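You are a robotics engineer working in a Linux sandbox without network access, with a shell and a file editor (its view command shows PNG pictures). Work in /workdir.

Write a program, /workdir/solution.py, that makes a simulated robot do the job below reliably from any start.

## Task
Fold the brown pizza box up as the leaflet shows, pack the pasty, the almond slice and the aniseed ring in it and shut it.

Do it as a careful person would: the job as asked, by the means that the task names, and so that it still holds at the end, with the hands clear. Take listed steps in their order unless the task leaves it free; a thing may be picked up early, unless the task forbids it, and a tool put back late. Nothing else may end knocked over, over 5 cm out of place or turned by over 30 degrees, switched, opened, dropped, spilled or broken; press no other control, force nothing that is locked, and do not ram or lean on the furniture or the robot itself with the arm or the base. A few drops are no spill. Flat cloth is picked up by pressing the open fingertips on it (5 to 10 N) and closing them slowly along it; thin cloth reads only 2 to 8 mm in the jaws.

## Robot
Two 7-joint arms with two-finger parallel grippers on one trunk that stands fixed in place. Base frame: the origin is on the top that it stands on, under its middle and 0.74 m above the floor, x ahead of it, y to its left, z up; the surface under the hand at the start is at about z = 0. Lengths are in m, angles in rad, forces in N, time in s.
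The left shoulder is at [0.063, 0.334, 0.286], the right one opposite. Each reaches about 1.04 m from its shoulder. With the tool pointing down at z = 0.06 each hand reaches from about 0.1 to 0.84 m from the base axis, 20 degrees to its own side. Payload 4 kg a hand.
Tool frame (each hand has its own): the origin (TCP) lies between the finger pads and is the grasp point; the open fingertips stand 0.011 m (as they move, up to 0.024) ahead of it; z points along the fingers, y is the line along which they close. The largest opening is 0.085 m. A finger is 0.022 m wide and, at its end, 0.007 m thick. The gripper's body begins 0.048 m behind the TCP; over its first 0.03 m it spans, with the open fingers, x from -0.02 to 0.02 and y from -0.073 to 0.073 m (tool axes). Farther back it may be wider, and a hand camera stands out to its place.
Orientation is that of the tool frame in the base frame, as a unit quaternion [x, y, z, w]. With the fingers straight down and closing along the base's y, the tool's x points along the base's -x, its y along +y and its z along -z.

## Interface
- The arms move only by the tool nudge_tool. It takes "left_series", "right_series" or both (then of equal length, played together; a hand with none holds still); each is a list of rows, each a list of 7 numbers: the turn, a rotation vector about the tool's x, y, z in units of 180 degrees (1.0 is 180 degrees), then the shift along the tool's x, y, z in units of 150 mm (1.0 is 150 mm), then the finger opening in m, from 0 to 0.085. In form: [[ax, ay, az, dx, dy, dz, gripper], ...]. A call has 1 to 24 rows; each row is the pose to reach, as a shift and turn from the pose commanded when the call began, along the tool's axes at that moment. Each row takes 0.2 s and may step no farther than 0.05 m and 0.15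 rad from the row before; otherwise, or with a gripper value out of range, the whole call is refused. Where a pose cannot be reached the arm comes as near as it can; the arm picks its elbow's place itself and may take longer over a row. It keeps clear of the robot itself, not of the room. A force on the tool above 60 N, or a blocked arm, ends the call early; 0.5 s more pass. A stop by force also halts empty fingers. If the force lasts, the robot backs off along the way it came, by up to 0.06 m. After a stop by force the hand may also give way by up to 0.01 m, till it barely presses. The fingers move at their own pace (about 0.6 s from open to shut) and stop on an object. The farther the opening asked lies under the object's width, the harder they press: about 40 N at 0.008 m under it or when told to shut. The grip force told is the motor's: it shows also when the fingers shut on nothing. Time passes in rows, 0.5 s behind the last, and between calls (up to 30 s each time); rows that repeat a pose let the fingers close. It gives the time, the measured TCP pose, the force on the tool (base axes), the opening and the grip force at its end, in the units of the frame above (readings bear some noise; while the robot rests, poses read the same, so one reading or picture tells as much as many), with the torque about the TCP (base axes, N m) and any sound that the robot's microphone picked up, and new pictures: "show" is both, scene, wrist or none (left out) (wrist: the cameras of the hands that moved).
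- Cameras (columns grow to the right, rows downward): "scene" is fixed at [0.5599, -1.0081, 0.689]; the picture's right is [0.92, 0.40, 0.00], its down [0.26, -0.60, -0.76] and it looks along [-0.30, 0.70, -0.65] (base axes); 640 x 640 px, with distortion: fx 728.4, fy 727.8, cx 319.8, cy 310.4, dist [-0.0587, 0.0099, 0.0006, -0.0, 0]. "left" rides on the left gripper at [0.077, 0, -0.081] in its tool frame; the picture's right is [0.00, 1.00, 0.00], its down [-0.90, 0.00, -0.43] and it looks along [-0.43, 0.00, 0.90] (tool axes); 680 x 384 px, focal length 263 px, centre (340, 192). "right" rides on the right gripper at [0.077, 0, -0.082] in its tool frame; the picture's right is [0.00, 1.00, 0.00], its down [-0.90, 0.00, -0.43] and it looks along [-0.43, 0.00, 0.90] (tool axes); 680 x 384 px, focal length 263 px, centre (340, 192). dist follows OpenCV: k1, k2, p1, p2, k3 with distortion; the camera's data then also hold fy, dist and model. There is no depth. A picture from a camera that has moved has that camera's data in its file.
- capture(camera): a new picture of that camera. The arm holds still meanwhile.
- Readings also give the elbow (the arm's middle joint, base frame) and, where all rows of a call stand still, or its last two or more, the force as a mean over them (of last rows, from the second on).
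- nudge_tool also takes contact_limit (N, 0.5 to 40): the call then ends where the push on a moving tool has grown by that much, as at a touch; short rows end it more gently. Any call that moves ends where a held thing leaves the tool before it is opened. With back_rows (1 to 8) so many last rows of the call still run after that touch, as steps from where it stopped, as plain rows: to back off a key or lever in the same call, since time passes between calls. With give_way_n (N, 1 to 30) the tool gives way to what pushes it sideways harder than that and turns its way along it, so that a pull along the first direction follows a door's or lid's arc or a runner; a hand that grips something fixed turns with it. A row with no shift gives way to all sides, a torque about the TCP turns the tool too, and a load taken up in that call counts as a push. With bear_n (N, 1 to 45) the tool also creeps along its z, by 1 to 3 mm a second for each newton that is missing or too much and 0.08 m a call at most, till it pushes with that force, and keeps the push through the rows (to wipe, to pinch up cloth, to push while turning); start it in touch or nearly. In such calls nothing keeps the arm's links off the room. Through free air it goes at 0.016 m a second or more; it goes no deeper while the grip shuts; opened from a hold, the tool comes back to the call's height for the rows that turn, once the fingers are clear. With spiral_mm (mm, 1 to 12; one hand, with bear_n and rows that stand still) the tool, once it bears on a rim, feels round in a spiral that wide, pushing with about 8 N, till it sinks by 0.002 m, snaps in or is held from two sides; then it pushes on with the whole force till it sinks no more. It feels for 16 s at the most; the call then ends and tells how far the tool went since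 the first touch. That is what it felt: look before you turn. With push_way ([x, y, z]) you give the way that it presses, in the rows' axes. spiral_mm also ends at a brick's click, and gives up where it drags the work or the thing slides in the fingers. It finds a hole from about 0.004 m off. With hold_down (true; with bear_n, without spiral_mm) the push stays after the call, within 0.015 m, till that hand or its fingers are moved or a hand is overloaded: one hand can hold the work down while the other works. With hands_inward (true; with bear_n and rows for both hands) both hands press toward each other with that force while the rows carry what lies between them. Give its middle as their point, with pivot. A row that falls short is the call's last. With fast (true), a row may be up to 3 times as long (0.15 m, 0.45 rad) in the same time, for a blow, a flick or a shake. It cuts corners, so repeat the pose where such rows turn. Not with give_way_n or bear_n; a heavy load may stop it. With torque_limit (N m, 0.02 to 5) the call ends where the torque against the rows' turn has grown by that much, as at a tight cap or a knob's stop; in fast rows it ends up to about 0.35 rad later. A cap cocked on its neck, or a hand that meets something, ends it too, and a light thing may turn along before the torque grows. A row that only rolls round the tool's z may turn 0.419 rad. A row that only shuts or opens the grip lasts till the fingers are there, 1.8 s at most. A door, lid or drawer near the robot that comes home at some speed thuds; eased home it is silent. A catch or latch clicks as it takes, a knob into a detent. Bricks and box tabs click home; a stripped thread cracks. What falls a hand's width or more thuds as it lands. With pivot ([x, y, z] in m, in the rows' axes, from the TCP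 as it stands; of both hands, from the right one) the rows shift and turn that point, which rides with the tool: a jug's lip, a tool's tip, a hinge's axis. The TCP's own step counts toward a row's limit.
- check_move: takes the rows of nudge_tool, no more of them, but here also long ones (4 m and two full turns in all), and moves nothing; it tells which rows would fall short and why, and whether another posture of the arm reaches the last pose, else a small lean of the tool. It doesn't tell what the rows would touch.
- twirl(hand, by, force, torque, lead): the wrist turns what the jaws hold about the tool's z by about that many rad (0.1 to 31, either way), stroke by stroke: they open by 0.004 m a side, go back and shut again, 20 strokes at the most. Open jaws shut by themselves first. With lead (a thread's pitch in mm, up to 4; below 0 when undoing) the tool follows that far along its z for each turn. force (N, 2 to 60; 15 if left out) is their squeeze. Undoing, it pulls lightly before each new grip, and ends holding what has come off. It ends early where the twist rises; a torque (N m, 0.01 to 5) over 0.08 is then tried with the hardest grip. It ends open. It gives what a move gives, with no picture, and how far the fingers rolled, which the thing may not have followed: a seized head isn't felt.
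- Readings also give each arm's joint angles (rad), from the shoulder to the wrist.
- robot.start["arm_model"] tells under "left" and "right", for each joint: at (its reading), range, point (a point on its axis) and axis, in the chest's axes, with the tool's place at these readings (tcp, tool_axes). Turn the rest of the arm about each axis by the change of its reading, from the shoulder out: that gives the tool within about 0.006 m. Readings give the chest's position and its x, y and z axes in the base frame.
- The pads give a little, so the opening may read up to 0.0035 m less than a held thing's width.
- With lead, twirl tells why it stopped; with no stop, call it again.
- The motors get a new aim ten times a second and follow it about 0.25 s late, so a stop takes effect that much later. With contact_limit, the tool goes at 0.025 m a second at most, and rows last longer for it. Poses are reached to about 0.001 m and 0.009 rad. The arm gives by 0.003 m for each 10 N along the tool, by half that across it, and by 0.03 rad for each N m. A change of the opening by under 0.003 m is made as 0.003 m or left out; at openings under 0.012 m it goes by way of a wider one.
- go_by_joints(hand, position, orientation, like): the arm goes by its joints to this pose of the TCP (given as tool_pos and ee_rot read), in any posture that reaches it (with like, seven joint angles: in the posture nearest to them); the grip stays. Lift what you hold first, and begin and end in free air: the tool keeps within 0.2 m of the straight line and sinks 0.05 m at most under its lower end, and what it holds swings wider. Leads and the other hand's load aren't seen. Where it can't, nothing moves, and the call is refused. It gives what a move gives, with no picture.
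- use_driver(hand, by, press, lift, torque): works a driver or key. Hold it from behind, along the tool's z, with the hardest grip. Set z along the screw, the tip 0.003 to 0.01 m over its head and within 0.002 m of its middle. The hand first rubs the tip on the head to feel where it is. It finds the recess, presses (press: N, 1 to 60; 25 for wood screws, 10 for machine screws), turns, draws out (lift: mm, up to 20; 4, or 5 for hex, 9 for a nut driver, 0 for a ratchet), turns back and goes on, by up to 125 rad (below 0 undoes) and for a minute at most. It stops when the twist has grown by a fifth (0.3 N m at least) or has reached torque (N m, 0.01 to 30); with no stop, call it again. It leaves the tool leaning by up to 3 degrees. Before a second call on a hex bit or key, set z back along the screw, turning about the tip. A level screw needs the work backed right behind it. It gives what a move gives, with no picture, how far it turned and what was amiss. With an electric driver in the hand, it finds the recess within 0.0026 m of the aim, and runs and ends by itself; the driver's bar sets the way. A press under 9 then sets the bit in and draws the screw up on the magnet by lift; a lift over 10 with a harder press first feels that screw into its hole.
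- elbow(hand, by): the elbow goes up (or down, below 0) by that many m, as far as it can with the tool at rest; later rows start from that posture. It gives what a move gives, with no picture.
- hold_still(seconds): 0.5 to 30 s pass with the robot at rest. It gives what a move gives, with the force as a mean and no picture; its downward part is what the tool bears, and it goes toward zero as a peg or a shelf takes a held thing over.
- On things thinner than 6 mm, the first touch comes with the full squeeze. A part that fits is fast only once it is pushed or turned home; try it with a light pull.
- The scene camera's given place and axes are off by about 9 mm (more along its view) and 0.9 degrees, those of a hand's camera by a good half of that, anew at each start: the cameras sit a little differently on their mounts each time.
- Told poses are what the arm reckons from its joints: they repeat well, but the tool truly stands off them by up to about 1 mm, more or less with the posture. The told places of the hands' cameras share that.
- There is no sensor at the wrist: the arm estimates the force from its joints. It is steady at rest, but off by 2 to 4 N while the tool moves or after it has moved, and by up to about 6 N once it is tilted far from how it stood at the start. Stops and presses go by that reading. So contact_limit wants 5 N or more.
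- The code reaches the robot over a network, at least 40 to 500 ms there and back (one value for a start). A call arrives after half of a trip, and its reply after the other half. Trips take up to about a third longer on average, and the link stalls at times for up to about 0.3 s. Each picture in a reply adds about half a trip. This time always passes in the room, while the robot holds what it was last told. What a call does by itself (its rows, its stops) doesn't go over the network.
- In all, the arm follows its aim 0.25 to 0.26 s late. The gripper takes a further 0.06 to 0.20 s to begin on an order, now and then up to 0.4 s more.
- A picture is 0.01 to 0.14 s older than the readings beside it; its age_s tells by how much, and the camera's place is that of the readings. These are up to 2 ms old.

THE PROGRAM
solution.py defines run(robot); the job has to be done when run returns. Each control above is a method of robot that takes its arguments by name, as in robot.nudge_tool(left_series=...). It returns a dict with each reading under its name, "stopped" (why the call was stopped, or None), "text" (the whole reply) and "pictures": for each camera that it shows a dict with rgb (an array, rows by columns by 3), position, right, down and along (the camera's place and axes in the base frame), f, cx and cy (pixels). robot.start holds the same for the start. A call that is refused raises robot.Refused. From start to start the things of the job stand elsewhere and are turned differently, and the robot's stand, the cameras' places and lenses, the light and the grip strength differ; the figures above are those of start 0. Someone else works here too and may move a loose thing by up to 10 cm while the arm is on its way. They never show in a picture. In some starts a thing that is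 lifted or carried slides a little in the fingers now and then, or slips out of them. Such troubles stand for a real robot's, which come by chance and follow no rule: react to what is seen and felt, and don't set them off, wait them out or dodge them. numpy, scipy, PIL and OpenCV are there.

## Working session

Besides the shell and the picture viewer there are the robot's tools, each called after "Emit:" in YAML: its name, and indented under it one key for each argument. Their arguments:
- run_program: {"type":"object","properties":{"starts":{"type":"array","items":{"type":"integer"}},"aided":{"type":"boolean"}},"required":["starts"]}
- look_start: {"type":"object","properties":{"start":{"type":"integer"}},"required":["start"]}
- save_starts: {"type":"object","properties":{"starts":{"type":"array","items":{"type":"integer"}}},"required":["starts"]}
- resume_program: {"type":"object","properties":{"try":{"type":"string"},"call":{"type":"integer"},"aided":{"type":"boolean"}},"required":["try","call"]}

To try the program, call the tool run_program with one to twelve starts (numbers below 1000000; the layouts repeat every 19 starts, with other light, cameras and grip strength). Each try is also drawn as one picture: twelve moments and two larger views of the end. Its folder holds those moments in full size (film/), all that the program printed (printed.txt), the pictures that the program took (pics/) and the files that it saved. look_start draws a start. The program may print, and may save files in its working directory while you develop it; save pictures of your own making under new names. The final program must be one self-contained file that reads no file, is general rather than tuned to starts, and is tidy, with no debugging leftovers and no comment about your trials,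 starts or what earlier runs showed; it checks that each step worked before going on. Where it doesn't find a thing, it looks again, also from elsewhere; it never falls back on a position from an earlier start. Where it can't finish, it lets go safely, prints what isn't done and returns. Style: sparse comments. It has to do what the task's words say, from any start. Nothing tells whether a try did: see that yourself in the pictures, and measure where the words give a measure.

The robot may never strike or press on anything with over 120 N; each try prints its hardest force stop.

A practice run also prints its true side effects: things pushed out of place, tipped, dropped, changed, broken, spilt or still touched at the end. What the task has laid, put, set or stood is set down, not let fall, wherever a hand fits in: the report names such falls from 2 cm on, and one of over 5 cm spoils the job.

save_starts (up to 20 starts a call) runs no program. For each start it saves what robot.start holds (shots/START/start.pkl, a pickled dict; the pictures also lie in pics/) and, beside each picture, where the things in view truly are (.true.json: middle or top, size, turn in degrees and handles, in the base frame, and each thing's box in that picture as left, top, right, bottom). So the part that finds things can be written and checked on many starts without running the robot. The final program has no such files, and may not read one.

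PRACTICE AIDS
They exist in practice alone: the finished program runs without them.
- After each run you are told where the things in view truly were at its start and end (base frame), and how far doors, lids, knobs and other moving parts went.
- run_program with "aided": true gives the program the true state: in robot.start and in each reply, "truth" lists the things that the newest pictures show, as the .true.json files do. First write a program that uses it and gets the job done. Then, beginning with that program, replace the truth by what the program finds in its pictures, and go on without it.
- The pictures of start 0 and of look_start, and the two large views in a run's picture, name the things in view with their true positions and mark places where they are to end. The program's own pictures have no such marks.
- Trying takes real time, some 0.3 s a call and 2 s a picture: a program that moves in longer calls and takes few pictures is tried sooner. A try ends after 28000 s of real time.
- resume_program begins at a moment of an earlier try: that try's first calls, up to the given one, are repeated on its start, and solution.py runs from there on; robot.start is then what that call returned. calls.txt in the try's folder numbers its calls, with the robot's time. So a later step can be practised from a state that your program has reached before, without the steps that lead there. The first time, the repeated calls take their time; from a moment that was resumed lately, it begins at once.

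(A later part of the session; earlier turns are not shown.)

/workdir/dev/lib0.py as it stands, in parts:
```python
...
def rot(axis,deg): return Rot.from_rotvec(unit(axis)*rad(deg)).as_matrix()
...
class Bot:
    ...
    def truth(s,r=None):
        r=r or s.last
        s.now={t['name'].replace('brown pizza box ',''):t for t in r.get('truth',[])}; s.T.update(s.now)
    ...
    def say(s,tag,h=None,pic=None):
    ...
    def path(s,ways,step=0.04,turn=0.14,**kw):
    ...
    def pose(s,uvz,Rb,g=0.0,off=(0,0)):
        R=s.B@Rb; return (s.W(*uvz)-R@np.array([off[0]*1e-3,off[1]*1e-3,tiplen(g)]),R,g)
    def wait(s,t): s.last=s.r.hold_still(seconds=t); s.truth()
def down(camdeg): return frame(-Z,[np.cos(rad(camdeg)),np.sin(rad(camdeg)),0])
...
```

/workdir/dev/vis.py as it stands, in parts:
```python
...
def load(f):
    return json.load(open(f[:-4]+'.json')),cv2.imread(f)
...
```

Emit:
run_program:
  starts: [0]
  aided: true

```text
start 0: the program ran to its end; ended at 27 s after 22 calls; force stops 0; side effects: bake box is still touched; picture: runs/007_start0/film.png
truly, at the start (base frame, m): brown pizza box middle [0.263, -0.376, 0.002], turned 23.0 degrees; pasty middle [0.459, -0.542, 0.023], turned -28.0 degrees; brown pizza box inside top [0.262, -0.375, 0.003], turned 23.0 degrees; almond slice middle [0.499, -0.469, 0.023], turned -28.0 degrees; aniseed ring middle [0.539, -0.394, 0.022], turned -28.0 degrees; brown pizza box leaflet middle [0.42, -0.046, 0.133], turned -32.0 degrees; brown pizza box inner wall middle [0.324, -0.519, 0.002], turned to 0.0 degrees (shut 90.0, open 0.0); baking board middle [0.499, -0.469, 0.006], turned -28.0 degrees; brown pizza box wall top middle [0.315, -0.499, 0.002], turned to 0.0 degrees (shut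 90.0, open 0.0); brown pizza box right front ear middle [0.404, -0.438, 0.002], turned to 0.0 degrees (shut 90.0, open 0.0); brown pizza box front wall middle [0.306, -0.478, 0.002], turned to -0.0 degrees (shut 90.0, open 0.0); brown pizza box left front ear middle [0.21, -0.52, 0.002], turned to 0.0 degrees (shut 90.0, open 0.0); brown pizza box right side middle [0.36, -0.335, 0.002], turned to 0.0 degrees (shut 90.0, open 0.0); brown pizza box left side middle [0.166, -0.418, 0.002], turned to 0.0 degrees (shut 90.0, open 0.0)
truly, at the end (base frame, m): brown pizza box middle [0.259, -0.38, 0.002], turned 23.0 degrees; pasty middle [0.459, -0.542, 0.023], turned -28.0 degrees; brown pizza box inside top [0.258, -0.378, 0.003], turned 23.0 degrees; almond slice middle [0.499, -0.469, 0.023], turned -28.0 degrees; aniseed ring middle [0.539, -0.394, 0.022], turned -28.0 degrees; brown pizza box back wall middle [0.216, -0.277, 0.002], turned to 0.2 degrees (shut 90.0, open 0.0); brown pizza box right side middle [0.356, -0.339, 0.002], turned to 0.4 degrees (shut 90.0, open 0.0); brown pizza box right back ear middle [0.314, -0.238, 0.002], turned to 0.5 degrees (shut 90.0, open 0.0); brown pizza box left back ear middle [0.119, -0.318, 0.002], turned to 1.1 degrees (shut 90.0, open 0.0); brown pizza box right front ear middle [0.399, -0.442, 0.002], turned to -0.0 degrees (shut 90.0, open 0.0); brown pizza box left side middle [0.161, -0.42, 0.002], turned to 0.1 degrees (shut 90.0, open 0.0); brown pizza box lid middle [0.176, -0.18, 0.002], turned to -0.2 degrees (shut 90.0, open 0.0); brown pizza box front wall middle [0.301, -0.482, 0.002], turned to -0.0 degrees (shut 90.0, open 0.0); brown pizza box right lid wing middle [0.264, -0.14, 0.002], turned to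 0.0 degrees (shut 90.0, open 0.0); brown pizza box left lid wing middle [0.086, -0.214, 0.002], turned to 0.0 degrees (shut 90.0, open 0.0); brown pizza box wall top middle [0.31, -0.503, 0.002], turned to -0.0 degrees (shut 90.0, open 0.0)
truly, parts that move: brown pizza box inner wall turns from 90 (shut) to 0 (open) degrees: 0 at the start, 0 to 0 on the way, -0 at the end; brown pizza box wall top turns from 90 (shut) to 0 (open) degrees: 0 at the start, 0 to 0 on the way, -0 at the end; brown pizza box right front ear turns from 90 (shut) to 0 (open) degrees: 0 at the start, 0 to 0 on the way, -0 at the end; brown pizza box front wall turns from 90 (shut) to 0 (open) degrees: -0 at the start, -0 to -0 on the way, -0 at the end; brown pizza box left front ear turns from 90 (shut) to 0 (open) degrees: 0 at the start, 0 to 0 on the way, -0 at the end; brown pizza box right side turns from 90 (shut) to 0 (open) degrees: 0 at the start, 0 to 6.9 on the way, 0.4 at the end; brown pizza box left side turns from 90 (shut) to 0 (open) degrees: 0 at the start, 0 to 0.1 on the way, 0.1 at the end; brown pizza box back wall turns from 90 (shut) to 0 (open) degrees: -0 at the start, -0 to 0.9 on the way, 0.2 at the end
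6s hold:  box[-0.2 -1.   2. ] y23.0 t0 | l tip[-0.  65.6  9.9] F[ 1.   5.6 13. ] g85.7
9s above:  box[-0.2 -1.   2. ] y23.0 t0 | r tip[102.3 -10.2   3.3] F[ 1.6 -0.3  2. ] g60.5
10s u:  box[-2.4 -1.2  2. ] y23.0 t0 | r tip[ 91.4 -10.8   3.6] F[ 5.9 -0.9  0.8] g60.8
11s a5: rs=3 box[-2.4 -1.2  2. ] y23.0 t0 | r tip[ 90.6 -11.    5.1] F[ 5.3 -1.1 -0.7] g60.8
12s a10: rs=1 box[-2.8 -2.1  2. ] y23.0 t0 | r tip[88.7 -9.4  8.1] F[ 0.7 -0.2  1.3] g60.1
13s a15: rs=1 box[-2.8 -2.1  2. ] y23.0 t0 | r tip[88.5 -9.7 11.4] F[0.2 0.3 1. ] g60.5
14s a20: rs=1 box[-2.8 -2.1  2. ] y23.0 t0 | r tip[ 87.9 -10.   13.8] F[0.3 0.4 0.3] g60.1
15s a30: rs=1 box[-2.8 -2.1  2. ] y23.0 t0 | r tip[ 84.5 -10.1  19.2] F[-0.1  0.6  0.2] g60.1
16s a45: rs=1 box[-2.8 -2.1  2. ] y23.0 t0 | r tip[80.5 -9.9 26.1] F[ 2.3 -0.7  0.6] g60.1
16s pic: rs=1 box[-2.8 -2.1  2. ] y23.0 t0
17s off: rs=1 box[-2.8 -2.1  2. ] y23.0 t0 | r tip[105.9  -9.6  38.3] F[ 0.3 -0.8 -0.9] g60.1
19s above: rs=1 box[-2.8 -2.1  2. ] y23.0 t0 | r tip[102.  -10.1   3.1] F[1.3 0.8 4.4] g60.5
20s u: rs=1 box[-3.7 -1.7  2. ] y23.0 t0 | r tip[ 90.1 -10.4   3.1] F[7.2 0.3 1.8] g61.2
21s a5: rs=3 box[-3.7 -1.7  2. ] y23.0 t0 | r tip[ 89.3 -10.6   4.8] F[ 5.5 -0.6 -1.4] g60.8
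22s a10: rs=6 box[-4.6 -1.3  2. ] y23.0 t0 | r tip[ 89.  -10.6   7.1] F[ 5.9 -0.2 -2.1] g60.8
23s a15: lbe=1 rs=7 bw=1 box[-4.6 -1.3  3. ] y23.0 t1 | r tip[ 88.4 -10.4   9.4] F[ 5.  -0.6 -2.6] g60.8
23s a20: rbe=0 lbe=1 box[-5.  -2.2  2. ] y23.0 t0 | r tip[ 85.7 -10.3  12.7] F[-0.3 -0.2 -0.1] g60.1
24s a30: rbe=0 lbe=1 box[-5.  -2.2  2. ] y23.0 t0 | r tip[83.4 -9.8 17.6] F[0.5 0.6 1.2] g60.1
26s a45: rbe=0 lbe=1 box[-5.  -2.2  2. ] y23.0 t0 | r tip[ 79.1 -10.1  24.3] F[-0.2 -0.1 -0.2] g60.1
26s pic: rbe=0 lbe=1 box[-5.  -2.2  2. ] y23.0 t0
27s off: rbe=0 lbe=1 box[-5.  -2.2  2. ] y23.0 t0 | r tip[105.   -9.4  38.8] F[-0.4 -0.7 -1.2] g60.1
```

```bash
cd /workdir; ls runs/007_start0; python3 - <<'EOF'
import pickle,numpy as np
np.set_printoptions(precision=1,suppress=True,linewidth=200)
L=pickle.load(open('runs/007_start0/log.pkl','rb'))
a=np.radians(23.1);B=np.array([[np.cos(a),np.sin(a),0],[-np.sin(a),np.cos(a),0],[0,0,1]])
for l in L:
    print(l['t'],B@(np.array(l['left_tool_pos'])-[0.263,-0.376,0])*1e3,B@l['left_ft_force'],B@l['left_moment']*10,l['left_ee_rot'],B@l['right_moment']*10)
print(L[3]['text'])
EOF
python3 -c "
import cv2,glob,numpy as np
fs=sorted(glob.glob('runs/00[67]_start0/pics/0*right.png'));print(fs)
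a=[cv2.imread(f) for f in fs if '000_' not in f]
cv2.imwrite('pics/a.png',cv2.resize(a[0][170:330,350:600],None,fx=5,fy=5,interpolation=cv2.INTER_CUBIC))
"
```

```text
calls.txt
film
film.png
log.pkl
pics
printed.txt
solution.py
4.3 [-0.1 73.6 27.8] [-1.3  0.1  2.2] [ 3.2 -0.3  3.2] [0.514, 0.779, -0.196, 0.3] [-0.1  0.1 -0.1]
5.9 [-0.4 72.9 17.8] [ 1.   5.6 13. ] [1.5 1.3 2.2] [0.513, 0.779, -0.198, 0.301] [ 0.   0.1 -0.1]
9.1 [-0.5 72.8 17.8] [ 1.1  5.6 13.2] [1.6 1.3 2.1] [0.513, 0.779, -0.198, 0.301] [-0.2  1.3 -0.9]
10.5 [-2.  72.3 17.8] [ 0.1  4.9 11.6] [0.3 1.8 1.2] [0.514, 0.778, -0.199, 0.301] [ 0.6  1.8 -2.8]
11.3 [-2.4 72.3 17.8] [-0.2  4.6 11.5] [0.1 1.7 0.9] [0.515, 0.778, -0.199, 0.301] [-1.7  1.5 -2.8]
12.1 [-2.5 72.3 17.8] [-0.2  4.6 11.3] [-0.2  1.8  1. ] [0.515, 0.778, -0.199, 0.301] [-0.9  1.2 -1.8]
12.9 [-2.4 72.3 17.8] [-0.3  4.6 11.3] [-0.   1.7  0.9] [0.515, 0.778, -0.199, 0.301] [-1.9  0.8 -0.9]
13.7 [-2.4 72.3 17.8] [-0.2  4.3 11.2] [0.1 1.8 0.9] [0.515, 0.778, -0.199, 0.301] [-0.6  1.  -1.2]
14.8 [-2.4 72.3 17.8] [-0.2  4.6 11.1] [-0.2  1.8  0.9] [0.515, 0.778, -0.199, 0.301] [-0.9  2.  -1. ]
16.0 [-2.4 72.3 17.8] [-0.3  4.5 11.3] [0.  1.8 0.9] [0.515, 0.778, -0.2, 0.301] [ 1.2  5.1 -1.7]
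17.4 [-2.4 72.3 17.8] [-0.4  4.5 11.4] [0.1 1.7 1. ] [0.515, 0.778, -0.2, 0.301] [-0.1  1.7 -0.6]
18.8 [-2.4 72.2 17.8] [-0.   4.5 11.3] [-0.1  2.1  0.8] [0.515, 0.778, -0.2, 0.301] [-1.3  2.  -0.2]
20.2 [-2.9 72.  17.9] [-0.4  4.2 11.3] [-0.   2.   0.7] [0.515, 0.777, -0.2, 0.301] [-1.   3.2 -0.3]
21.0 [-3.4 72.  17.9] [-0.5  4.2 11.3] [-0.2  2.1  0.2] [0.515, 0.777, -0.201, 0.301] [-1.5  3.8 -0.4]
21.8 [-3.6 71.9 18. ] [-0.8  4.3 11.3] [-0.3  2.1  0.2] [0.515, 0.777, -0.201, 0.301] [-2.8  4.8  0. ]
22.6 [-3.9 71.8 18.1] [-1.   4.1 11.4] [-0.3  2.2 -0.1] [0.516, 0.776, -0.201, 0.301] [-1.6  2.9 -0.6]
23.4 [-3.9 71.7 17.9] [-1.8  3.6 10.7] [-0.   1.5  0.7] [0.515, 0.777, -0.201, 0.301] [ 1.6  2.5 -0.6]
24.4 [-3.9 71.7 17.9] [-1.6  3.5 11. ] [-0.1  1.8  0.5] [0.515, 0.777, -0.201, 0.301] [-0.8  3.6 -0.8]
25.6 [-3.9 71.7 17.9] [-1.6  3.6 10.9] [-0.4  1.6  0.7] [0.515, 0.777, -0.201, 0.301] [ 0.   1.3 -1.5]
27.0 [-3.9 71.7 17.9] [-1.7  3.3 11. ] [-0.   1.5  0.8] [0.515, 0.777, -0.201, 0.301] [ 0.3 -0.4 -2.1]
t: 10.5
left_tool_pos: [0.2328, -0.3103, 0.0178]
left_ee_rot: [0.514, 0.778, -0.199, 0.301]
left_ft_force: [-1.8, 4.6, 11.6]
left_moment: [-0.04, 0.18, 0.12]
left_finger_gap: 0.0857
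left_finger_force: 0.9
left_joint angles: [1.724, 0.997, 0.548, 1.833, 0.504, -0.386, 2.194]
left_elbow: [0.0122, -0.0221, 0.5119]
right_tool_pos: [0.3526, -0.3491, 0.0223]
right_ee_rot: [0.55, 0.834, -0.042, -0.025]
right_ft_force: [5.8, 1.5, 0.8]
right_moment: [-0.02, 0.19, -0.28]
right_finger_gap: 0.0608
right_finger_force: 2.1
right_joint angles: [0.834, 1.159, 1.438, 2.306, -1.236, 1.18, -2.946]
right_elbow: [0.3291, -0.0499, 0.4491]
right joints allow a turn about the tool's z of: [0.175, -6.283]
chest position: [0.0001, -0.0001, 0.2859]
chest axes: [[1.0, 0.0, 0.0001], [0.0, 1.0, -0.0001], [-0.0001, 0.0001, 1.0]]
['runs/006_start0/pics/000_right.png', 'runs/006_start0/pics/014_right.png', 'runs/006_start0/pics/033_right.png', 'runs/007_start0/pics/000_right.png', 'runs/007_start0/pics/013_right.png', 'runs/007_start0/pics/025_right.png']
```

View /workdir/pics/a.png

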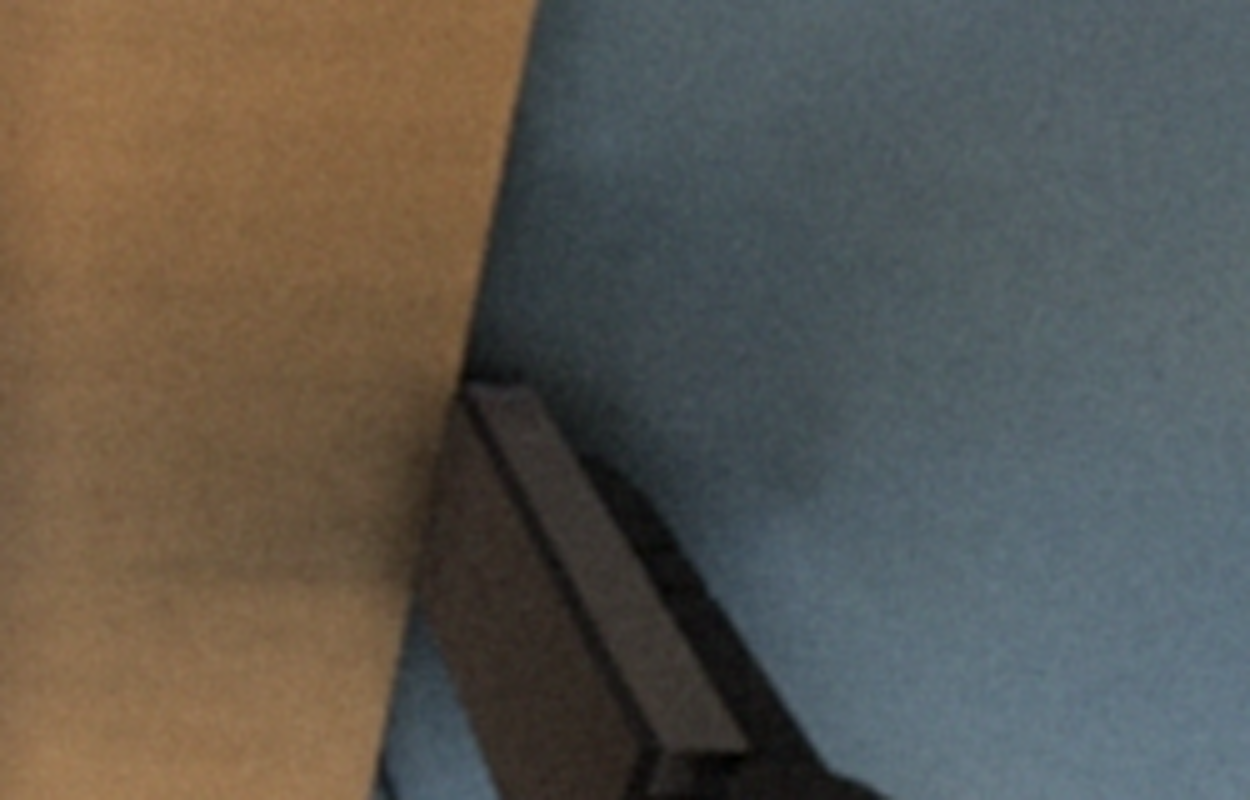

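```bash
cd /workdir
cat > dev/e2.py <<'EOF'
def run(robot):
    b=Bot(robot); t0=time.time()
    RL=rot(X,-38)@down(90); G=0.085
    RR=rot(Y,4)@down(-90); sg=np.sign(RR[0,1]); g=0.07; off=(0,35*sg)
    P=lambda u,z,v=0: b.pose((u,v,z),RR,g,off)
    b.path({'left':[(b.p['left']+[-0.1,-0.05,0.08],b.R['left'],G),b.pose((10,75,170),RL,G),b.pose((10,75,12),RL,G,off=(11,0))],'right':[P(160,200,-100),P(140,100),P(132,10)]})
    b.path({'left':[b.pose((10,75,-10),RL,G,off=(11,0))],'right':[P(132,-1)]},step=0.004); b.say('hold',['left','right'])
    A=lambda a: P(86.5+28*np.cos(rad(a)),-1+34*np.sin(rad(a)))
    b.path({'right':[A(0)]},step=0.006); b.say(f'u',['right','left'])
    a0=0
    for a in (10,20,30,45,60,75,90):
        b.path({'right':[A(x) for x in np.linspace(a0,a,4)[1:]]}); b.say(f'a{a}','right'); a0=a
    b.path({'right':[P(88,45)]},step=0.004); b.say('off','right')
    if b.now['right side']['now']<5: return
    b.wait(3); b.say('wait')
    b.path({'right':[P(135,45),P(135,1),P(115,1)]},step=0.01)
    for u,z in ((85,20),(80,20),(72,20),(65,18),(60,12)):
        b.path({'right':[P(u+12,z-3),P(u,z)]},step=0.006); b.say(f'push{u},{z}','right')
        b.path({'right':[P(u+30,z)]},step=0.01); b.say('off')
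    b.wait(10); b.say('wait',pic='right')
EOF
cat dev/lib0.py dev/e2.py > solution.py
```

```text
(no output)
```

Emit:
run_program:
  starts: [0]
  aided: true

```text
start 0: the program ran to its end; ended at 21 s after 12 calls; force stops 0; side effects: bake box is still touched; picture: runs/008_start0/film.png
truly, at the start (base frame, m): brown pizza box middle [0.263, -0.376, 0.002], turned 23.0 degrees; pasty middle [0.459, -0.542, 0.023], turned -28.0 degrees; brown pizza box inside top [0.262, -0.375, 0.003], turned 23.0 degrees; almond slice middle [0.499, -0.469, 0.023], turned -28.0 degrees; aniseed ring middle [0.539, -0.394, 0.022], turned -28.0 degrees; brown pizza box leaflet middle [0.42, -0.046, 0.133], turned -32.0 degrees; brown pizza box inner wall middle [0.324, -0.519, 0.002], turned to 0.0 degrees (shut 90.0, open 0.0); baking board middle [0.499, -0.469, 0.006], turned -28.0 degrees; brown pizza box wall top middle [0.315, -0.499, 0.002], turned to 0.0 degrees (shut 90.0, open 0.0); brown pizza box right front ear middle [0.404, -0.438, 0.002], turned to 0.0 degrees (shut 90.0, open 0.0); brown pizza box front wall middle [0.306, -0.478, 0.002], turned to -0.0 degrees (shut 90.0, open 0.0); brown pizza box left front ear middle [0.21, -0.52, 0.002], turned to 0.0 degrees (shut 90.0, open 0.0); brown pizza box right side middle [0.36, -0.335, 0.002], turned to 0.0 degrees (shut 90.0, open 0.0); brown pizza box left side middle [0.166, -0.418, 0.002], turned to 0.0 degrees (shut 90.0, open 0.0)
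truly, at the end (base frame, m): brown pizza box middle [0.259, -0.38, 0.002], turned 22.0 degrees; pasty middle [0.459, -0.542, 0.023], turned -28.0 degrees; brown pizza box inside top [0.259, -0.379, 0.003], turned 22.0 degrees; almond slice middle [0.499, -0.469, 0.023], turned -28.0 degrees; aniseed ring middle [0.539, -0.394, 0.022], turned -28.0 degrees; brown pizza box back wall middle [0.217, -0.278, 0.002], turned to 0.2 degrees (shut 90.0, open 0.0); brown pizza box right side middle [0.357, -0.34, 0.002], turned to 0.1 degrees (shut 90.0, open 0.0); brown pizza box right back ear middle [0.315, -0.238, 0.002], turned to 0.1 degrees (shut 90.0, open 0.0); brown pizza box left back ear middle [0.12, -0.319, 0.002], turned to 0.1 degrees (shut 90.0, open 0.0); brown pizza box left side middle [0.161, -0.421, 0.002], turned to 0.1 degrees (shut 90.0, open 0.0); brown pizza box right front ear middle [0.399, -0.443, 0.002], turned to -0.0 degrees (shut 90.0, open 0.0); brown pizza box front wall middle [0.301, -0.483, 0.002], turned to -0.0 degrees (shut 90.0, open 0.0); brown pizza box lid middle [0.177, -0.18, 0.002], turned to -0.2 degrees (shut 90.0, open 0.0); brown pizza box wall top middle [0.31, -0.503, 0.002], turned to -0.0 degrees (shut 90.0, open 0.0); brown pizza box right lid wing middle [0.265, -0.141, 0.002], turned to 0.0 degrees (shut 90.0, open 0.0); brown pizza box inner wall middle [0.318, -0.524, 0.002], turned to -0.0 degrees (shut 90.0, open 0.0)
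truly, parts that move: brown pizza box inner wall turns from 90 (shut) to 0 (open) degrees: 0 at the start, 0 to 0 on the way, -0 at the end; brown pizza box wall top turns from 90 (shut) to 0 (open) degrees: 0 at the start, 0 to 0 on the way, -0 at the end; brown pizza box right front ear turns from 90 (shut) to 0 (open) degrees: 0 at the start, 0 to 0 on the way, -0 at the end; brown pizza box front wall turns from 90 (shut) to 0 (open) degrees: -0 at the start, -0 to -0 on the way, -0 at the end; brown pizza box left front ear turns from 90 (shut) to 0 (open) degrees: 0 at the start, 0 to 0 on the way, -0 at the end; brown pizza box right side turns from 90 (shut) to 0 (open) degrees: 0 at the start, 0 to 8.3 on the way, 0.1 at the end; brown pizza box left side turns from 90 (shut) to 0 (open) degrees: 0 at the start, 0 to 0.1 on the way, 0.1 at the end; brown pizza box back wall turns from 90 (shut) to 0 (open) degrees: -0 at the start, -0 to 0.2 on the way, 0.2 at the end
10s hold:  box[-0.2 -1.   2. ] y23.0 t0 | l tip[10.4 65.   9.2] F[ 1.9  8.3 21.6] g85.7 | r tip[97.5 -0.3  2.7] F[ 1.  -0.3  3.5] g70.6
12s u: rs=2 box[-3.7 -1.7  2. ] y23.0 t0 | r tip[84.8 -1.8  2.9] F[ 8.4 -1.9 -0.8] g71.3 | l tip[ 7.8 63.2  9.2] F[-0.3  5.6 20.2] g85.7
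13s a10: rs=8 box[-4.1 -2.6  2. ] y23.0 t0 | r tip[83.8 -1.9  7.7] F[ 7.6 -2.8 -2.7] g71.3
14s a20:  box[-5.  -2.2  2. ] y22.0 t0 | r tip[77.4 -0.  13.1] F[ 0.8 -0.1  1. ] g70.6
15s a30:  box[-5.  -2.2  2. ] y22.0 t0 | r tip[75.8  0.  18.7] F[ 0.7 -1.1 -0.1] g70.6
16s a45:  box[-5.  -2.2  2. ] y22.0 t0 | r tip[71.2  0.2 25.8] F[ 1.4 -0.4  0.9] g70.6
18s a60:  box[-5.  -2.2  2. ] y22.0 t0 | r tip[65.7  0.1 31.3] F[ 1.1 -0.4 -0.2] g70.6
19s a75:  box[-5.  -2.2  2. ] y22.0 t0 | r tip[58.3  0.4 34.9] F[ 1.9 -0.2  0.1] g70.6
20s a90:  box[-5.  -2.2  2. ] y22.0 t0 | r tip[51.2  0.4 36.1] F[1.7 0.5 0.1] g70.6
21s off:  box[-5.  -2.2  2. ] y22.0 t0 | r tip[53.4 -0.3 48.4] F[ 1.3  0.3 -0.2] g70.6
```

```bash
cd /workdir; python3 - <<'EOF'
s=open('dev/e2.py').read()
s=s.replace("(10,75,-10)","(10,75,-20)").replace("A=lambda a: P(86.5+28*np.cos(rad(a)),-1+34*np.sin(rad(a)))","A=lambda a: P(86.5+38*np.cos(rad(a))-np.interp(a,[0,30,60,90],[18,18,8,0]),-1+np.interp(a,[0,45,90],[30,31,28])*np.sin(rad(a)))").replace("P(88,45)","P(110,30),P(125,40)")
open('dev/e2.py','w').write(s)
EOF
cat dev/lib0.py dev/e2.py > solution.py
```

```text
(no output)
```

Emit:
run_program:
  starts: [0]
  aided: true

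```text
start 0: the program ran to its end; ended at 56 s after 26 calls; force stops 0; side effects: bake box is still touched; bake box right side is still touched; picture: runs/009_start0/film.png
truly, at the start (base frame, m): brown pizza box middle [0.263, -0.376, 0.002], turned 23.0 degrees; pasty middle [0.459, -0.542, 0.023], turned -28.0 degrees; brown pizza box inside top [0.262, -0.375, 0.003], turned 23.0 degrees; almond slice middle [0.499, -0.469, 0.023], turned -28.0 degrees; aniseed ring middle [0.539, -0.394, 0.022], turned -28.0 degrees; brown pizza box leaflet middle [0.42, -0.046, 0.133], turned -32.0 degrees; brown pizza box inner wall middle [0.324, -0.519, 0.002], turned to 0.0 degrees (shut 90.0, open 0.0); baking board middle [0.499, -0.469, 0.006], turned -28.0 degrees; brown pizza box wall top middle [0.315, -0.499, 0.002], turned to 0.0 degrees (shut 90.0, open 0.0); brown pizza box right front ear middle [0.404, -0.438, 0.002], turned to 0.0 degrees (shut 90.0, open 0.0); brown pizza box front wall middle [0.306, -0.478, 0.002], turned to -0.0 degrees (shut 90.0, open 0.0); brown pizza box left front ear middle [0.21, -0.52, 0.002], turned to 0.0 degrees (shut 90.0, open 0.0); brown pizza box right side middle [0.36, -0.335, 0.002], turned to 0.0 degrees (shut 90.0, open 0.0); brown pizza box left side middle [0.166, -0.418, 0.002], turned to 0.0 degrees (shut 90.0, open 0.0)
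truly, at the end (base frame, m): brown pizza box middle [0.24, -0.391, 0.001], turned 18.0 degrees; pasty middle [0.459, -0.542, 0.023], turned -28.0 degrees; brown pizza box inside top [0.239, -0.389, 0.003], turned 18.0 degrees; almond slice middle [0.499, -0.469, 0.023], turned -28.0 degrees; aniseed ring middle [0.539, -0.394, 0.022], turned -28.0 degrees; brown pizza box right side middle [0.339, -0.359, 0.009], turned to 22.4 degrees (shut 90.0, open 0.0); brown pizza box back wall middle [0.206, -0.285, 0.002], turned to 0.5 degrees (shut 90.0, open 0.0); brown pizza box right back ear middle [0.305, -0.254, 0.009], turned to 0.5 degrees (shut 90.0, open 0.0); brown pizza box right front ear middle [0.373, -0.465, 0.009], turned to -0.0 degrees (shut 90.0, open 0.0); brown pizza box left back ear middle [0.106, -0.318, 0.002], turned to 0.4 degrees (shut 90.0, open 0.0); brown pizza box left side middle [0.139, -0.423, 0.002], turned to 0.1 degrees (shut 90.0, open 0.0); brown pizza box lid middle [0.173, -0.185, 0.002], turned to -0.5 degrees (shut 90.0, open 0.0); brown pizza box front wall middle [0.274, -0.496, 0.002], turned to 1.0 degrees (shut 90.0, open 0.0); brown pizza box right lid wing middle [0.264, -0.153, 0.002], turned to 0.0 degrees (shut 90.0, open 0.0); brown pizza box wall top middle [0.28, -0.517, 0.002], turned to -0.0 degrees (shut 90.0, open 0.0); brown pizza box left lid wing middle [0.081, -0.212, 0.002], turned to -0.0 degrees (shut 90.0, open 0.0)
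truly, parts that move: brown pizza box inner wall turns from 90 (shut) to 0 (open) degrees: 0 at the start, 0 to 0 on the way, -0 at the end; brown pizza box wall top turns from 90 (shut) to 0 (open) degrees: 0 at the start, 0 to 0 on the way, -0 at the end; brown pizza box right front ear turns from 90 (shut) to 0 (open) degrees: 0 at the start, 0 to 0 on the way, -0 at the end; brown pizza box front wall turns from 90 (shut) to 0 (open) degrees: -0 at the start, -0 to 1 on the way, 1 at the end; brown pizza box left front ear turns from 90 (shut) to 0 (open) degrees: 0 at the start, 0 to 0 on the way, -0 at the end; brown pizza box right side turns from 90 (shut) to 0 (open) degrees: 0 at the start, 0 to 65.3 on the way, 22.4 at the end; brown pizza box left side turns from 90 (shut) to 0 (open) degrees: 0 at the start, 0 to 0.1 on the way, 0.1 at the end; brown pizza box back wall turns from 90 (shut) to 0 (open) degrees: -0 at the start, -0 to 0.6 on the way, 0.5 at the end
9s hold:  box[-0.5 -2.   1. ] y23.0 t0 | l tip[ 9.7 63.8  9.1] F[ 0.6 12.5 35.2] g85.7 | r tip[97.3  0.1  2.6] F[1.  0.8 1.4] g70.6
11s u: rs=3 box[-5.8 -4.1  1. ] y22.0 t0 | r tip[81.9 -3.5  3.8] F[14.9 -5.2  0.6] g72.0 | l tip[ 5.  61.2  9.2] F[-0.9  8.6 32.4] g85.7
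12s a10: rs=10 box[-7.1 -4.6  1. ] y22.0 t0 | r tip[80.5 -3.8  8.5] F[14.1 -6.3 -2. ] g72.0
13s a20: rs=17 box[-7.1 -4.6  1. ] y22.0 t0 | r tip[78.7 -4.  13.1] F[14.2 -6.  -1.9] g72.0
14s a30: rs=27 box[-8.  -4.2  1. ] y22.0 t0 | r tip[75.8 -4.1 18.7] F[14.4 -4.1  0.3] g72.0
16s a45: rs=8 box[-8.  -4.2  1. ] y22.0 t0 | r tip[65.2 -0.3 23.5] F[ 2.5 -0.7  0.9] g70.6
17s a60: rs=8 box[-8.  -4.2  1. ] y22.0 t0 | r tip[62.9 -0.  27.4] F[ 1.2 -1.2  0.6] g70.6
18s a75: rs=8 box[-8.4 -5.1  1. ] y22.0 t0 | r tip[57.8 -0.4 29.7] F[1.  0.3 0.7] g70.6
19s a90: rs=8 box[-8.4 -5.1  1. ] y22.0 t0 | r tip[51.6 -0.1 30. ] F[ 1.6 -0.   0.3] g70.6
22s off: rs=8 box[-8.4 -5.1  1. ] y22.0 t0 | r tip[90.5  0.1 43.1] F[ 0.5 -0.9  0.3] g70.6
26s wait: rs=8 box[-7.5 -5.5  1. ] y22.0 t0
30s push85,20: rs=62 bw=0 lid=-0 box[-9.7 -5.6  1. ] y22.0 t0 | r tip[59.5 -1.7 27.7] F[12.7 -0.8  7.5] g72.4
32s off: rs=30 bw=0 lid=-0 box[-9.7 -5.6  1. ] y22.0 t0
34s push80,20: rs=56 bw=0 lid=-0 box[-11.4  -7.1   1. ] y21.0 t0 | r tip[58.8 -1.4 32. ] F[19.   3.9 17.5] g74.2
35s off: rs=30 bw=0 lid=-0 box[-12.4  -6.7   1. ] y21.0 t0
38s push72,20: rs=62 bw=0 lid=-0 box[-13.7  -7.2   1. ] y21.0 t0 | r tip[52.3 -0.9 34. ] F[17.7  7.6 22.5] g74.9
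39s off: rs=33 bw=0 lid=-0 box[-13.7  -7.2   1. ] y21.0 t0
41s push65,18: rs=65 bw=1 lid=-0 box[-15.9  -7.3   1. ] y20.0 t0 | r tip[47.7 -1.8 34.5] F[22.1  6.3 30.1] g75.6
42s off: rs=34 bw=0 lid=-0 box[-15.9  -7.3   1. ] y20.0 t0
44s push60,12: fw=1 rs=46 bw=0 lid=-0 box[-27.7  -4.4   1. ] y18.0 t0 | r tip[46.5 -4.4 27.7] F[28.   3.2 23.6] g76.0
46s off: fw=1 rs=22 bw=0 lid=-0 box[-27.7  -4.4   1. ] y18.0 t0
56s wait: fw=1 rbe=0 rs=22 bw=0 lid=-0 box[-26.8  -4.8   1. ] y18.0 t0
```

```bash
cd /workdir
cat > dev/kin.py <<'EOF'
import numpy as np
from scipy.spatial.transform import Rotation as Rot
class Arm:
    def __init__(s,m,chest):
        s.q0=np.array(m['at']); s.lim=np.array(m['range']); s.pt=np.array(m['point'])+chest
        s.ax=np.array(m['axis']); s.ax/=np.linalg.norm(s.ax,axis=1)[:,None]
        s.tcp=np.array(m['tcp'])+chest; s.R=Rot.from_matrix(np.array(m['tool_axes']).T).as_matrix()
        s.K=[np.cross(np.eye(3),a) for a in s.ax]; s.K2=[k@k for k in s.K]
    def fk(s,q):
        R=np.eye(3); t=np.zeros(3); P=[];A=[]
        for i in range(7):
            P.append(R@s.pt[i]+t); A.append(R@s.ax[i]); d=q[i]-s.q0[i]
            R=R@(np.eye(3)+np.sin(d)*s.K[i]+(1-np.cos(d))*s.K2[i]); t=P[-1]-R@s.pt[i]
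        return R@s.tcp+t,R@s.R,np.array(P),np.array(A)
    def jac(s,q):
        p,R,P,A=s.fk(q); return p,R,np.vstack([np.cross(A,p-P).T,A.T])
    def ik(s,q,pt,Rt):
        q=np.array(q,float)
        for _ in range(20):
            p,R,J=s.jac(q); e=np.r_[pt-p,Rot.from_matrix(Rt@R.T).as_rotvec()]
            if np.abs(e).max()<1e-5: break
            q+=J.T@np.linalg.solve(J@J.T+1e-4*np.eye(6),e)
        return q
EOF
python3 - <<'EOF'
import sys,pickle; sys.path.insert(0,'dev')
from kin import *
np.set_printoptions(precision=3,suppress=True,linewidth=200)
S=pickle.load(open('shots/0/start.pkl','rb'))
A={h:Arm(S['arm_model'][h],S['chest position']) for h in('left','right')}
for h in A:
    p,R,P,X=A[h].fk(np.zeros(7)); print(h,p,R.T.round(2).tolist()); print(np.hstack([P,X]))
for run in ('007','009'):
    L=pickle.load(open(f'runs/{run}_start0/log.pkl','rb')); prev=S
    for l in L[:5]:
        for h,w in l['way'].items():
            q=prev[h+'_joint angles']
            for p,R,g in w: q=A[h].ik(q,p,R)
            print(run,h,len(w),q,np.array(l[h+'_joint angles']),A[h].fk(q)[2][3],l[h+'_elbow'])
        prev=l
EOF
```

```text
left [0.06  0.328 1.331] [[-1.0, 0.0, 0.0], [-0.0, -1.0, -0.0], [0.0, -0.0, 1.0]]
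[[ 0.06   0.33   0.158  0.     0.    -1.   ]
 [ 0.06   0.335  0.286  0.     1.     0.   ]
 [ 0.06   0.342  0.496  0.     0.     1.   ]
 [ 0.06   0.335  0.707  0.     1.     0.   ]
 [ 0.06   0.329  0.915  0.    -0.     1.   ]
 [ 0.06   0.329  1.021  0.     1.     0.   ]
 [ 0.06   0.329  1.189  0.    -0.     1.   ]]
right [ 0.06  -0.329  1.331] [[-1.0, 0.0, 0.0], [-0.0, -1.0, -0.0], [0.0, -0.0, 1.0]]
[[ 0.06  -0.33   0.158  0.     0.     1.   ]
 [ 0.06  -0.336  0.286 -0.     1.     0.   ]
 [ 0.06  -0.342  0.496 -0.     0.    -1.   ]
 [ 0.06  -0.335  0.707 -0.     1.    -0.   ]
 [ 0.06  -0.329  0.915 -0.     0.    -1.   ]
 [ 0.06  -0.329  1.021  0.     1.     0.   ]
 [ 0.06  -0.329  1.189 -0.     0.    -1.   ]]
007 left 18 [ 1.727  0.972  0.555  1.839  0.55  -0.369  2.156] [ 1.716  0.967  0.536  1.836  0.525 -0.356  2.192] [ 0.012 -0.016  0.52 ] [0.016, -0.0149, 0.5221]
007 left 5 [ 1.724  1.01   0.549  1.834  0.497 -0.394  2.195] [ 1.723  0.997  0.548  1.834  0.503 -0.384  2.194] [ 0.012 -0.025  0.507] [0.0122, -0.0221, 0.5119]
007 right 12 [ 0.27   0.632  0.377  2.249 -0.43   0.426 -3.853] [ 0.845  1.168  1.436  2.272 -1.229  1.196 -2.991] [ 0.303 -0.269  0.624] [0.327, -0.0459, 0.4449]
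007 right 4 [ 0.835  1.163  1.437  2.305 -1.232  1.184 -2.947] [ 0.834  1.159  1.438  2.306 -1.236  1.18  -2.946] [ 0.329 -0.049  0.447] [0.3291, -0.0499, 0.4491]
007 right 1 [ 0.837  1.155  1.443  2.304 -1.221  1.184 -2.952] [ 0.838  1.155  1.443  2.307 -1.229  1.182 -2.95 ] [ 0.328 -0.05   0.45 ] [0.328, -0.0498, 0.4501]
009 left 24 [ 1.229  0.547 -0.114  1.682  0.516  0.362  2.44 ] [ 1.229  0.548 -0.12   1.684  0.543  0.363  2.412] [0.138 0.126 0.646] [0.139, 0.1261, 0.6451]
009 right 24 [-0.177  0.331 -0.201  2.153  0.137  0.733 -1.286] [-0.175  0.328 -0.195  2.155  0.134  0.731 -1.283] [ 0.193 -0.359  0.684] [0.1909, -0.3589, 0.6848]
009 left 5 [ 1.577  0.915  0.37   1.781  0.603 -0.214  2.23 ] [ 1.564  0.915  0.353  1.777  0.578 -0.206  2.267] [ 0.064 -0.005  0.541] [0.068, -0.004, 0.541]
009 right 5 [-0.077  0.576 -0.103  2.293  0.244  0.35  -1.409] [-0.073  0.574 -0.093  2.297  0.229  0.342 -1.393] [ 0.288 -0.353  0.639] [0.287, -0.352, 0.6391]
009 left 8 [ 1.596  0.993  0.399  1.774  0.529 -0.278  2.267] [ 1.593  0.948  0.396  1.784  0.546 -0.258  2.264] [ 0.057 -0.024  0.514] [0.0579, -0.0128, 0.529]
009 right 8 [-0.058  0.608 -0.078  2.298  0.237  0.309 -1.401] [-0.059  0.604 -0.077  2.3    0.234  0.305 -1.398] [ 0.299 -0.35   0.632] [0.298, -0.3499, 0.632]
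009 right 5 [-0.079  0.591 -0.059  2.373  0.254  0.25  -1.385] [-0.075  0.585 -0.054  2.367  0.246  0.234 -1.384] [ 0.293 -0.354  0.635] [0.291, -0.3532, 0.6371]
009 right 3 [-0.085  0.573 -0.065  2.372  0.245  0.268 -1.375] [-0.082  0.571 -0.061  2.365  0.243  0.251 -1.381] [ 0.287 -0.355  0.64 ] [0.286, -0.354, 0.64]
```

```bash
cd /workdir; cat > dev/fitk.py <<'EOF'
import sys,pickle,glob; sys.path.insert(0,'dev')
from kin import *
from scipy.optimize import nnls
np.set_printoptions(precision=4,suppress=True,linewidth=200)
S=pickle.load(open('shots/0/start.pkl','rb'))
A={h:Arm(S['arm_model'][h],S['chest position']) for h in('left','right')}
M=[];Y=[]
for f in sys.argv[1:]:
    for l in pickle.load(open(f,'rb')):
        for h,w in l['way'].items():
            W=-np.r_[l[h+'_ft_force'],l[h+'_moment']]
            if np.linalg.norm(W[:3])<5 or 'out of' in l['text']: continue
            p,R,g=w[-1]; J=A[h].jac(l[h+'_joint angles'])[2]
            e=np.r_[p-l[h+'_tool_pos'],Rot.from_matrix(R@Rot.from_quat(l[h+'_ee_rot']).as_matrix().T).as_rotvec()]
            sc=np.array([1,1,1,.2,.2,.2]); M.append(J*(J.T@W)*sc[:,None]); Y.append(e*sc)
c,r=nnls(np.vstack(M),np.hstack(Y)); print(c,r)
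np.set_printoptions(precision=1)
for m,y in zip(M,Y): print(y*1e3,(m@c-y)*1e3)
EOF
python3 dev/fitk.py runs/00[89]*/log.pkl
```

```text
[0.     0.0016 0.002  0.0002 0.     0.0049 0.0196] 0.018712266389957724
[ -0.9   1.2 -12.1   2.    0.6  -0.6] [-2.1  4.1 -0.7  2.4 -0.3 -0.4]
[-5.3 -0.3 -1.  -0.8  2.5  1. ] [-0.3 -0.8  0.3  0.2  0.9 -0.9]
[-4.9 -0.   0.1 -0.3  1.8  1. ] [ 0.1 -0.5 -0.5 -0.   1.2  0.2]
[ -0.7   2.5 -21.9   3.1   1.1   0.2] [-2.5  7.4  0.3  4.7 -0.9 -0.9]
[-10.3  -0.8  -1.7  -0.2   5.6   1.3] [ 0.4 -0.7  0.  -0.6  0.6 -0.2]
[-9.8 -0.2 -1.2  0.1  5.3  1.8] [ 0.2 -0.9 -0.2 -0.9  0.6 -0.3]
[-9.8 -0.  -0.6 -0.1  5.   1.8] [ 0.4 -1.1 -0.7 -0.6  0.9 -0.4]
[-9.7  0.2 -1.3 -0.4  5.2  1.8] [ 0.4 -1.6 -0.2 -0.3  0.7 -0.5]
[-8.8 -2.  -4.5 -1.6  6.4 -0.1] [ 0.5  0.   2.7  0.9 -1.1 -0.2]
[-12.4  -3.8  -8.2  -3.1   9.3  -1.6] [-0.7  0.   4.8  1.9 -0.7  0.7]
[-13.3  -4.9 -10.   -3.7  12.   -2.2] [-0.3  0.2  6.1  2.2 -3.1 -0.1]
[-15.8  -4.9 -12.3  -4.9  13.8  -2.5] [-1.2  0.1  7.4  3.6 -2.6 -0. ]
[-5.1  0.1 -3.2 -0.7  3.4  0.8] [-0.2 -0.9  2.1  0.3 -0.  -0.4]
[-20.3  -4.  -11.3  -3.9  14.6  -0.2] [-0.3 -0.9  6.2  2.3 -1.3 -0.9]
[-4.   1.2 -2.2  0.   3.   1.8] [-0.5 -1.1  1.2 -0.1 -0.1 -1.5]
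```

```bash
cd /workdir; python3 - <<'EOF'
s=open('dev/fitk.py').read()
s=s.replace("M.append(J*(J.T@W)*sc[:,None])","z=R[:,2]; F=W[:3]; ex=[np.r_[z*(z@F),0,0,0],np.r_[F-z*(z@F),0,0,0]]; ex+=[(lambda m:np.r_[np.cross(m,z*d),m])(W[3:]+np.cross(z*d,F)) for d in (0,0.14,0.31)]; M.append(np.hstack([J*(J.T@W),np.array(ex).T])*sc[:,None])")
open('dev/fitk.py','w').write(s.replace("print(c,r)","print(c*1000,r)"))
EOF
python3 dev/fitk.py runs/00[789]*/log.pkl | head -9
```

```text
[ 0.63    0.9864  1.2378  0.6935  1.6314  2.8329  0.      0.2783  0.     11.6406  3.8458  0.    ] 0.00793144261515333
[-0.5  1.3 -6.8  0.7  0.4 -0.2] [-0.  -1.4 -1.   1.1 -0.5 -0.9]
[-1.7  0.1 -1.   0.3  1.7  0.1] [-0.4 -0.4  0.2 -0.5 -0.7  0.8]
[-1.2  0.5  0.4  0.1  1.3  0.6] [-0.8 -0.4 -0.6  0.5 -0.2  0.2]
[-2.1 -0.5 -0.4 -0.4  2.1  0.6] [-0.2 -0.3 -0.7  0.3 -1.2 -0.7]
[-1.6 -0.2  0.5  0.3  1.7  0.6] [ 0.   0.1 -0.4  0.4 -1.4 -0.7]
[-1.8 -0.2  0.9  0.4  1.1  0.6] [ 0.2  0.1 -0.5  0.7 -0.9 -0.8]
[-1.7 -0.3  1.2  0.4  1.1  0.6] [ 0.3  0.2 -0.7  0.2 -0.7 -0.6]
[ -0.9   1.2 -12.1   2.    0.6  -0.6] [-0.1 -0.8 -1.1  0.4 -0.4 -0.5]
```

```bash
cd /workdir
cat >> dev/lib0.py <<'EOF'
def load(b,h,pose,F,at):
    p,R,g=pose; F=b.B@np.array(F,float); z=R[:,2]
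    if not hasattr(b,'arm'): b.arm={k:Arm(ARM[k],np.array([0,0,0.2859])) for k in HANDS}
    J=b.arm[h].jac(b.last[h+'_joint angles'])[2]; W=np.r_[F,np.cross(b.W(*at)-p,F)]
    e=J@(np.array([.8,1,1.2,.8,2,2.8,2])*1e-3*(J.T@W)); m=0.004*(W[3:]+np.cross(z*0.14,F))
    e+=np.r_[0.28e-3*z*(z@F)+np.cross(m,z*0.14),0.0116*W[3:]+m]
    return p+e[:3],Rot.from_rotvec(e[3:]).as_matrix()@R,g
def look(b,*cams):
    now={}
    for c in cams or ('scene',): b.truth(b.r.capture(camera=c)); now.update(b.now)
    b.now=now; b.say('look')
EOF
python3 - <<'EOF'
import pickle
S=pickle.load(open('shots/0/start.pkl','rb'))
open('dev/armdata.py','w').write('ARM='+repr(S['arm_model'])+'\n')
EOF
cat > dev/mk.sh <<'EOF'
cd /workdir; cat dev/kin.py dev/armdata.py dev/lib0.py "$@" > solution.py
EOF
cat > dev/e3.py <<'EOF'
RL=rot(X,-38)@down(90); G=0.06
def hold(b,F,at=(0,55,2.5)): return load(b,'left',b.pose(at,RL,G,off=(11,0)),F,at)
def side(b,s,v=-20):
    RR=rot(Y,5*s)@down(-90); g=0.06; off=(0,30*s*np.sign(RR[0,1]))
    P=lambda u,z,F=(0,0): load(b,'right',b.pose((s*u,v,z),RR,g,off),(s*F[0],0,F[1]),(s*u,v,z))
    c=lambda a:np.cos(rad(a)); sn=lambda a:np.sin(rad(a))
    b.path({'right':[P(135,70),P(131,8)],'left':[hold(b,(7*s,0,-35))]*2})
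    b.path({'right':[P(130,0,(0,-2)),P(124,0,(0,-2)),P(123,0,(-7,-2)),P(123,0,(-14,-1))]}); b.say('pre',HANDS)
    A=lambda a,N,T: P(86.5+36.5*c(a),0.3+36.5*sn(a),(-N*c(a)-T*sn(a),-N*sn(a)+T*c(a)))
    b.path({'right':[A(a,14,min(6,a*0.4)) for a in (4,10,18,28,40,50)]}); b.say('50',HANDS)
    b.path({'right':[P(122,22),P(132,10),P(130,0.5)]}); b.say('off')
    E=lambda a: P(86.5+37*c(a)+1.4*sn(a),max(0.5,37*sn(a)-9),(-np.interp(a,[0,40,90],[7,7,7]),0))
    b.path({'right':[E(a) for a in (12,22,32,44,56,70,85)]}); b.say('85','right')
    D=lambda a: P(86.5+27*c(a)+1.4*sn(a),1.4+27*sn(a)-1.4*c(a),(-9*sn(a),9*c(a)))
    for top in ((110,125,135) if s>0 else (130,)):
        b.path({'right':[D(a) for a in np.linspace(95,top,4)]}); b.say(top,'right')
        b.path({'right':[D(100),P(112,30)]}); b.say('off')
    b.path({'right':[P(112,70)]})
def run(robot):
    b=Bot(robot)
    b.path({'left':[(b.p['left']+[-0.1,-0.05,0.1],b.R['left'],G),b.pose((0,55,170),RL,G),b.pose((0,55,12),RL,G,off=(11,0))],'right':[b.pose((100,-120,230),down(-120),0.06),b.pose((100,-60,150),down(-90),0.06),b.pose((100,-30,100),down(-90),0.06)]})
    b.path({'left':[hold(b,(0,0,-35))]},step=0.006); b.say('hold','left'); look(b)
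    side(b,1); side(b,-1,-40); look(b)
EOF
sh dev/mk.sh dev/e3.py
```

```text
(no output)
```

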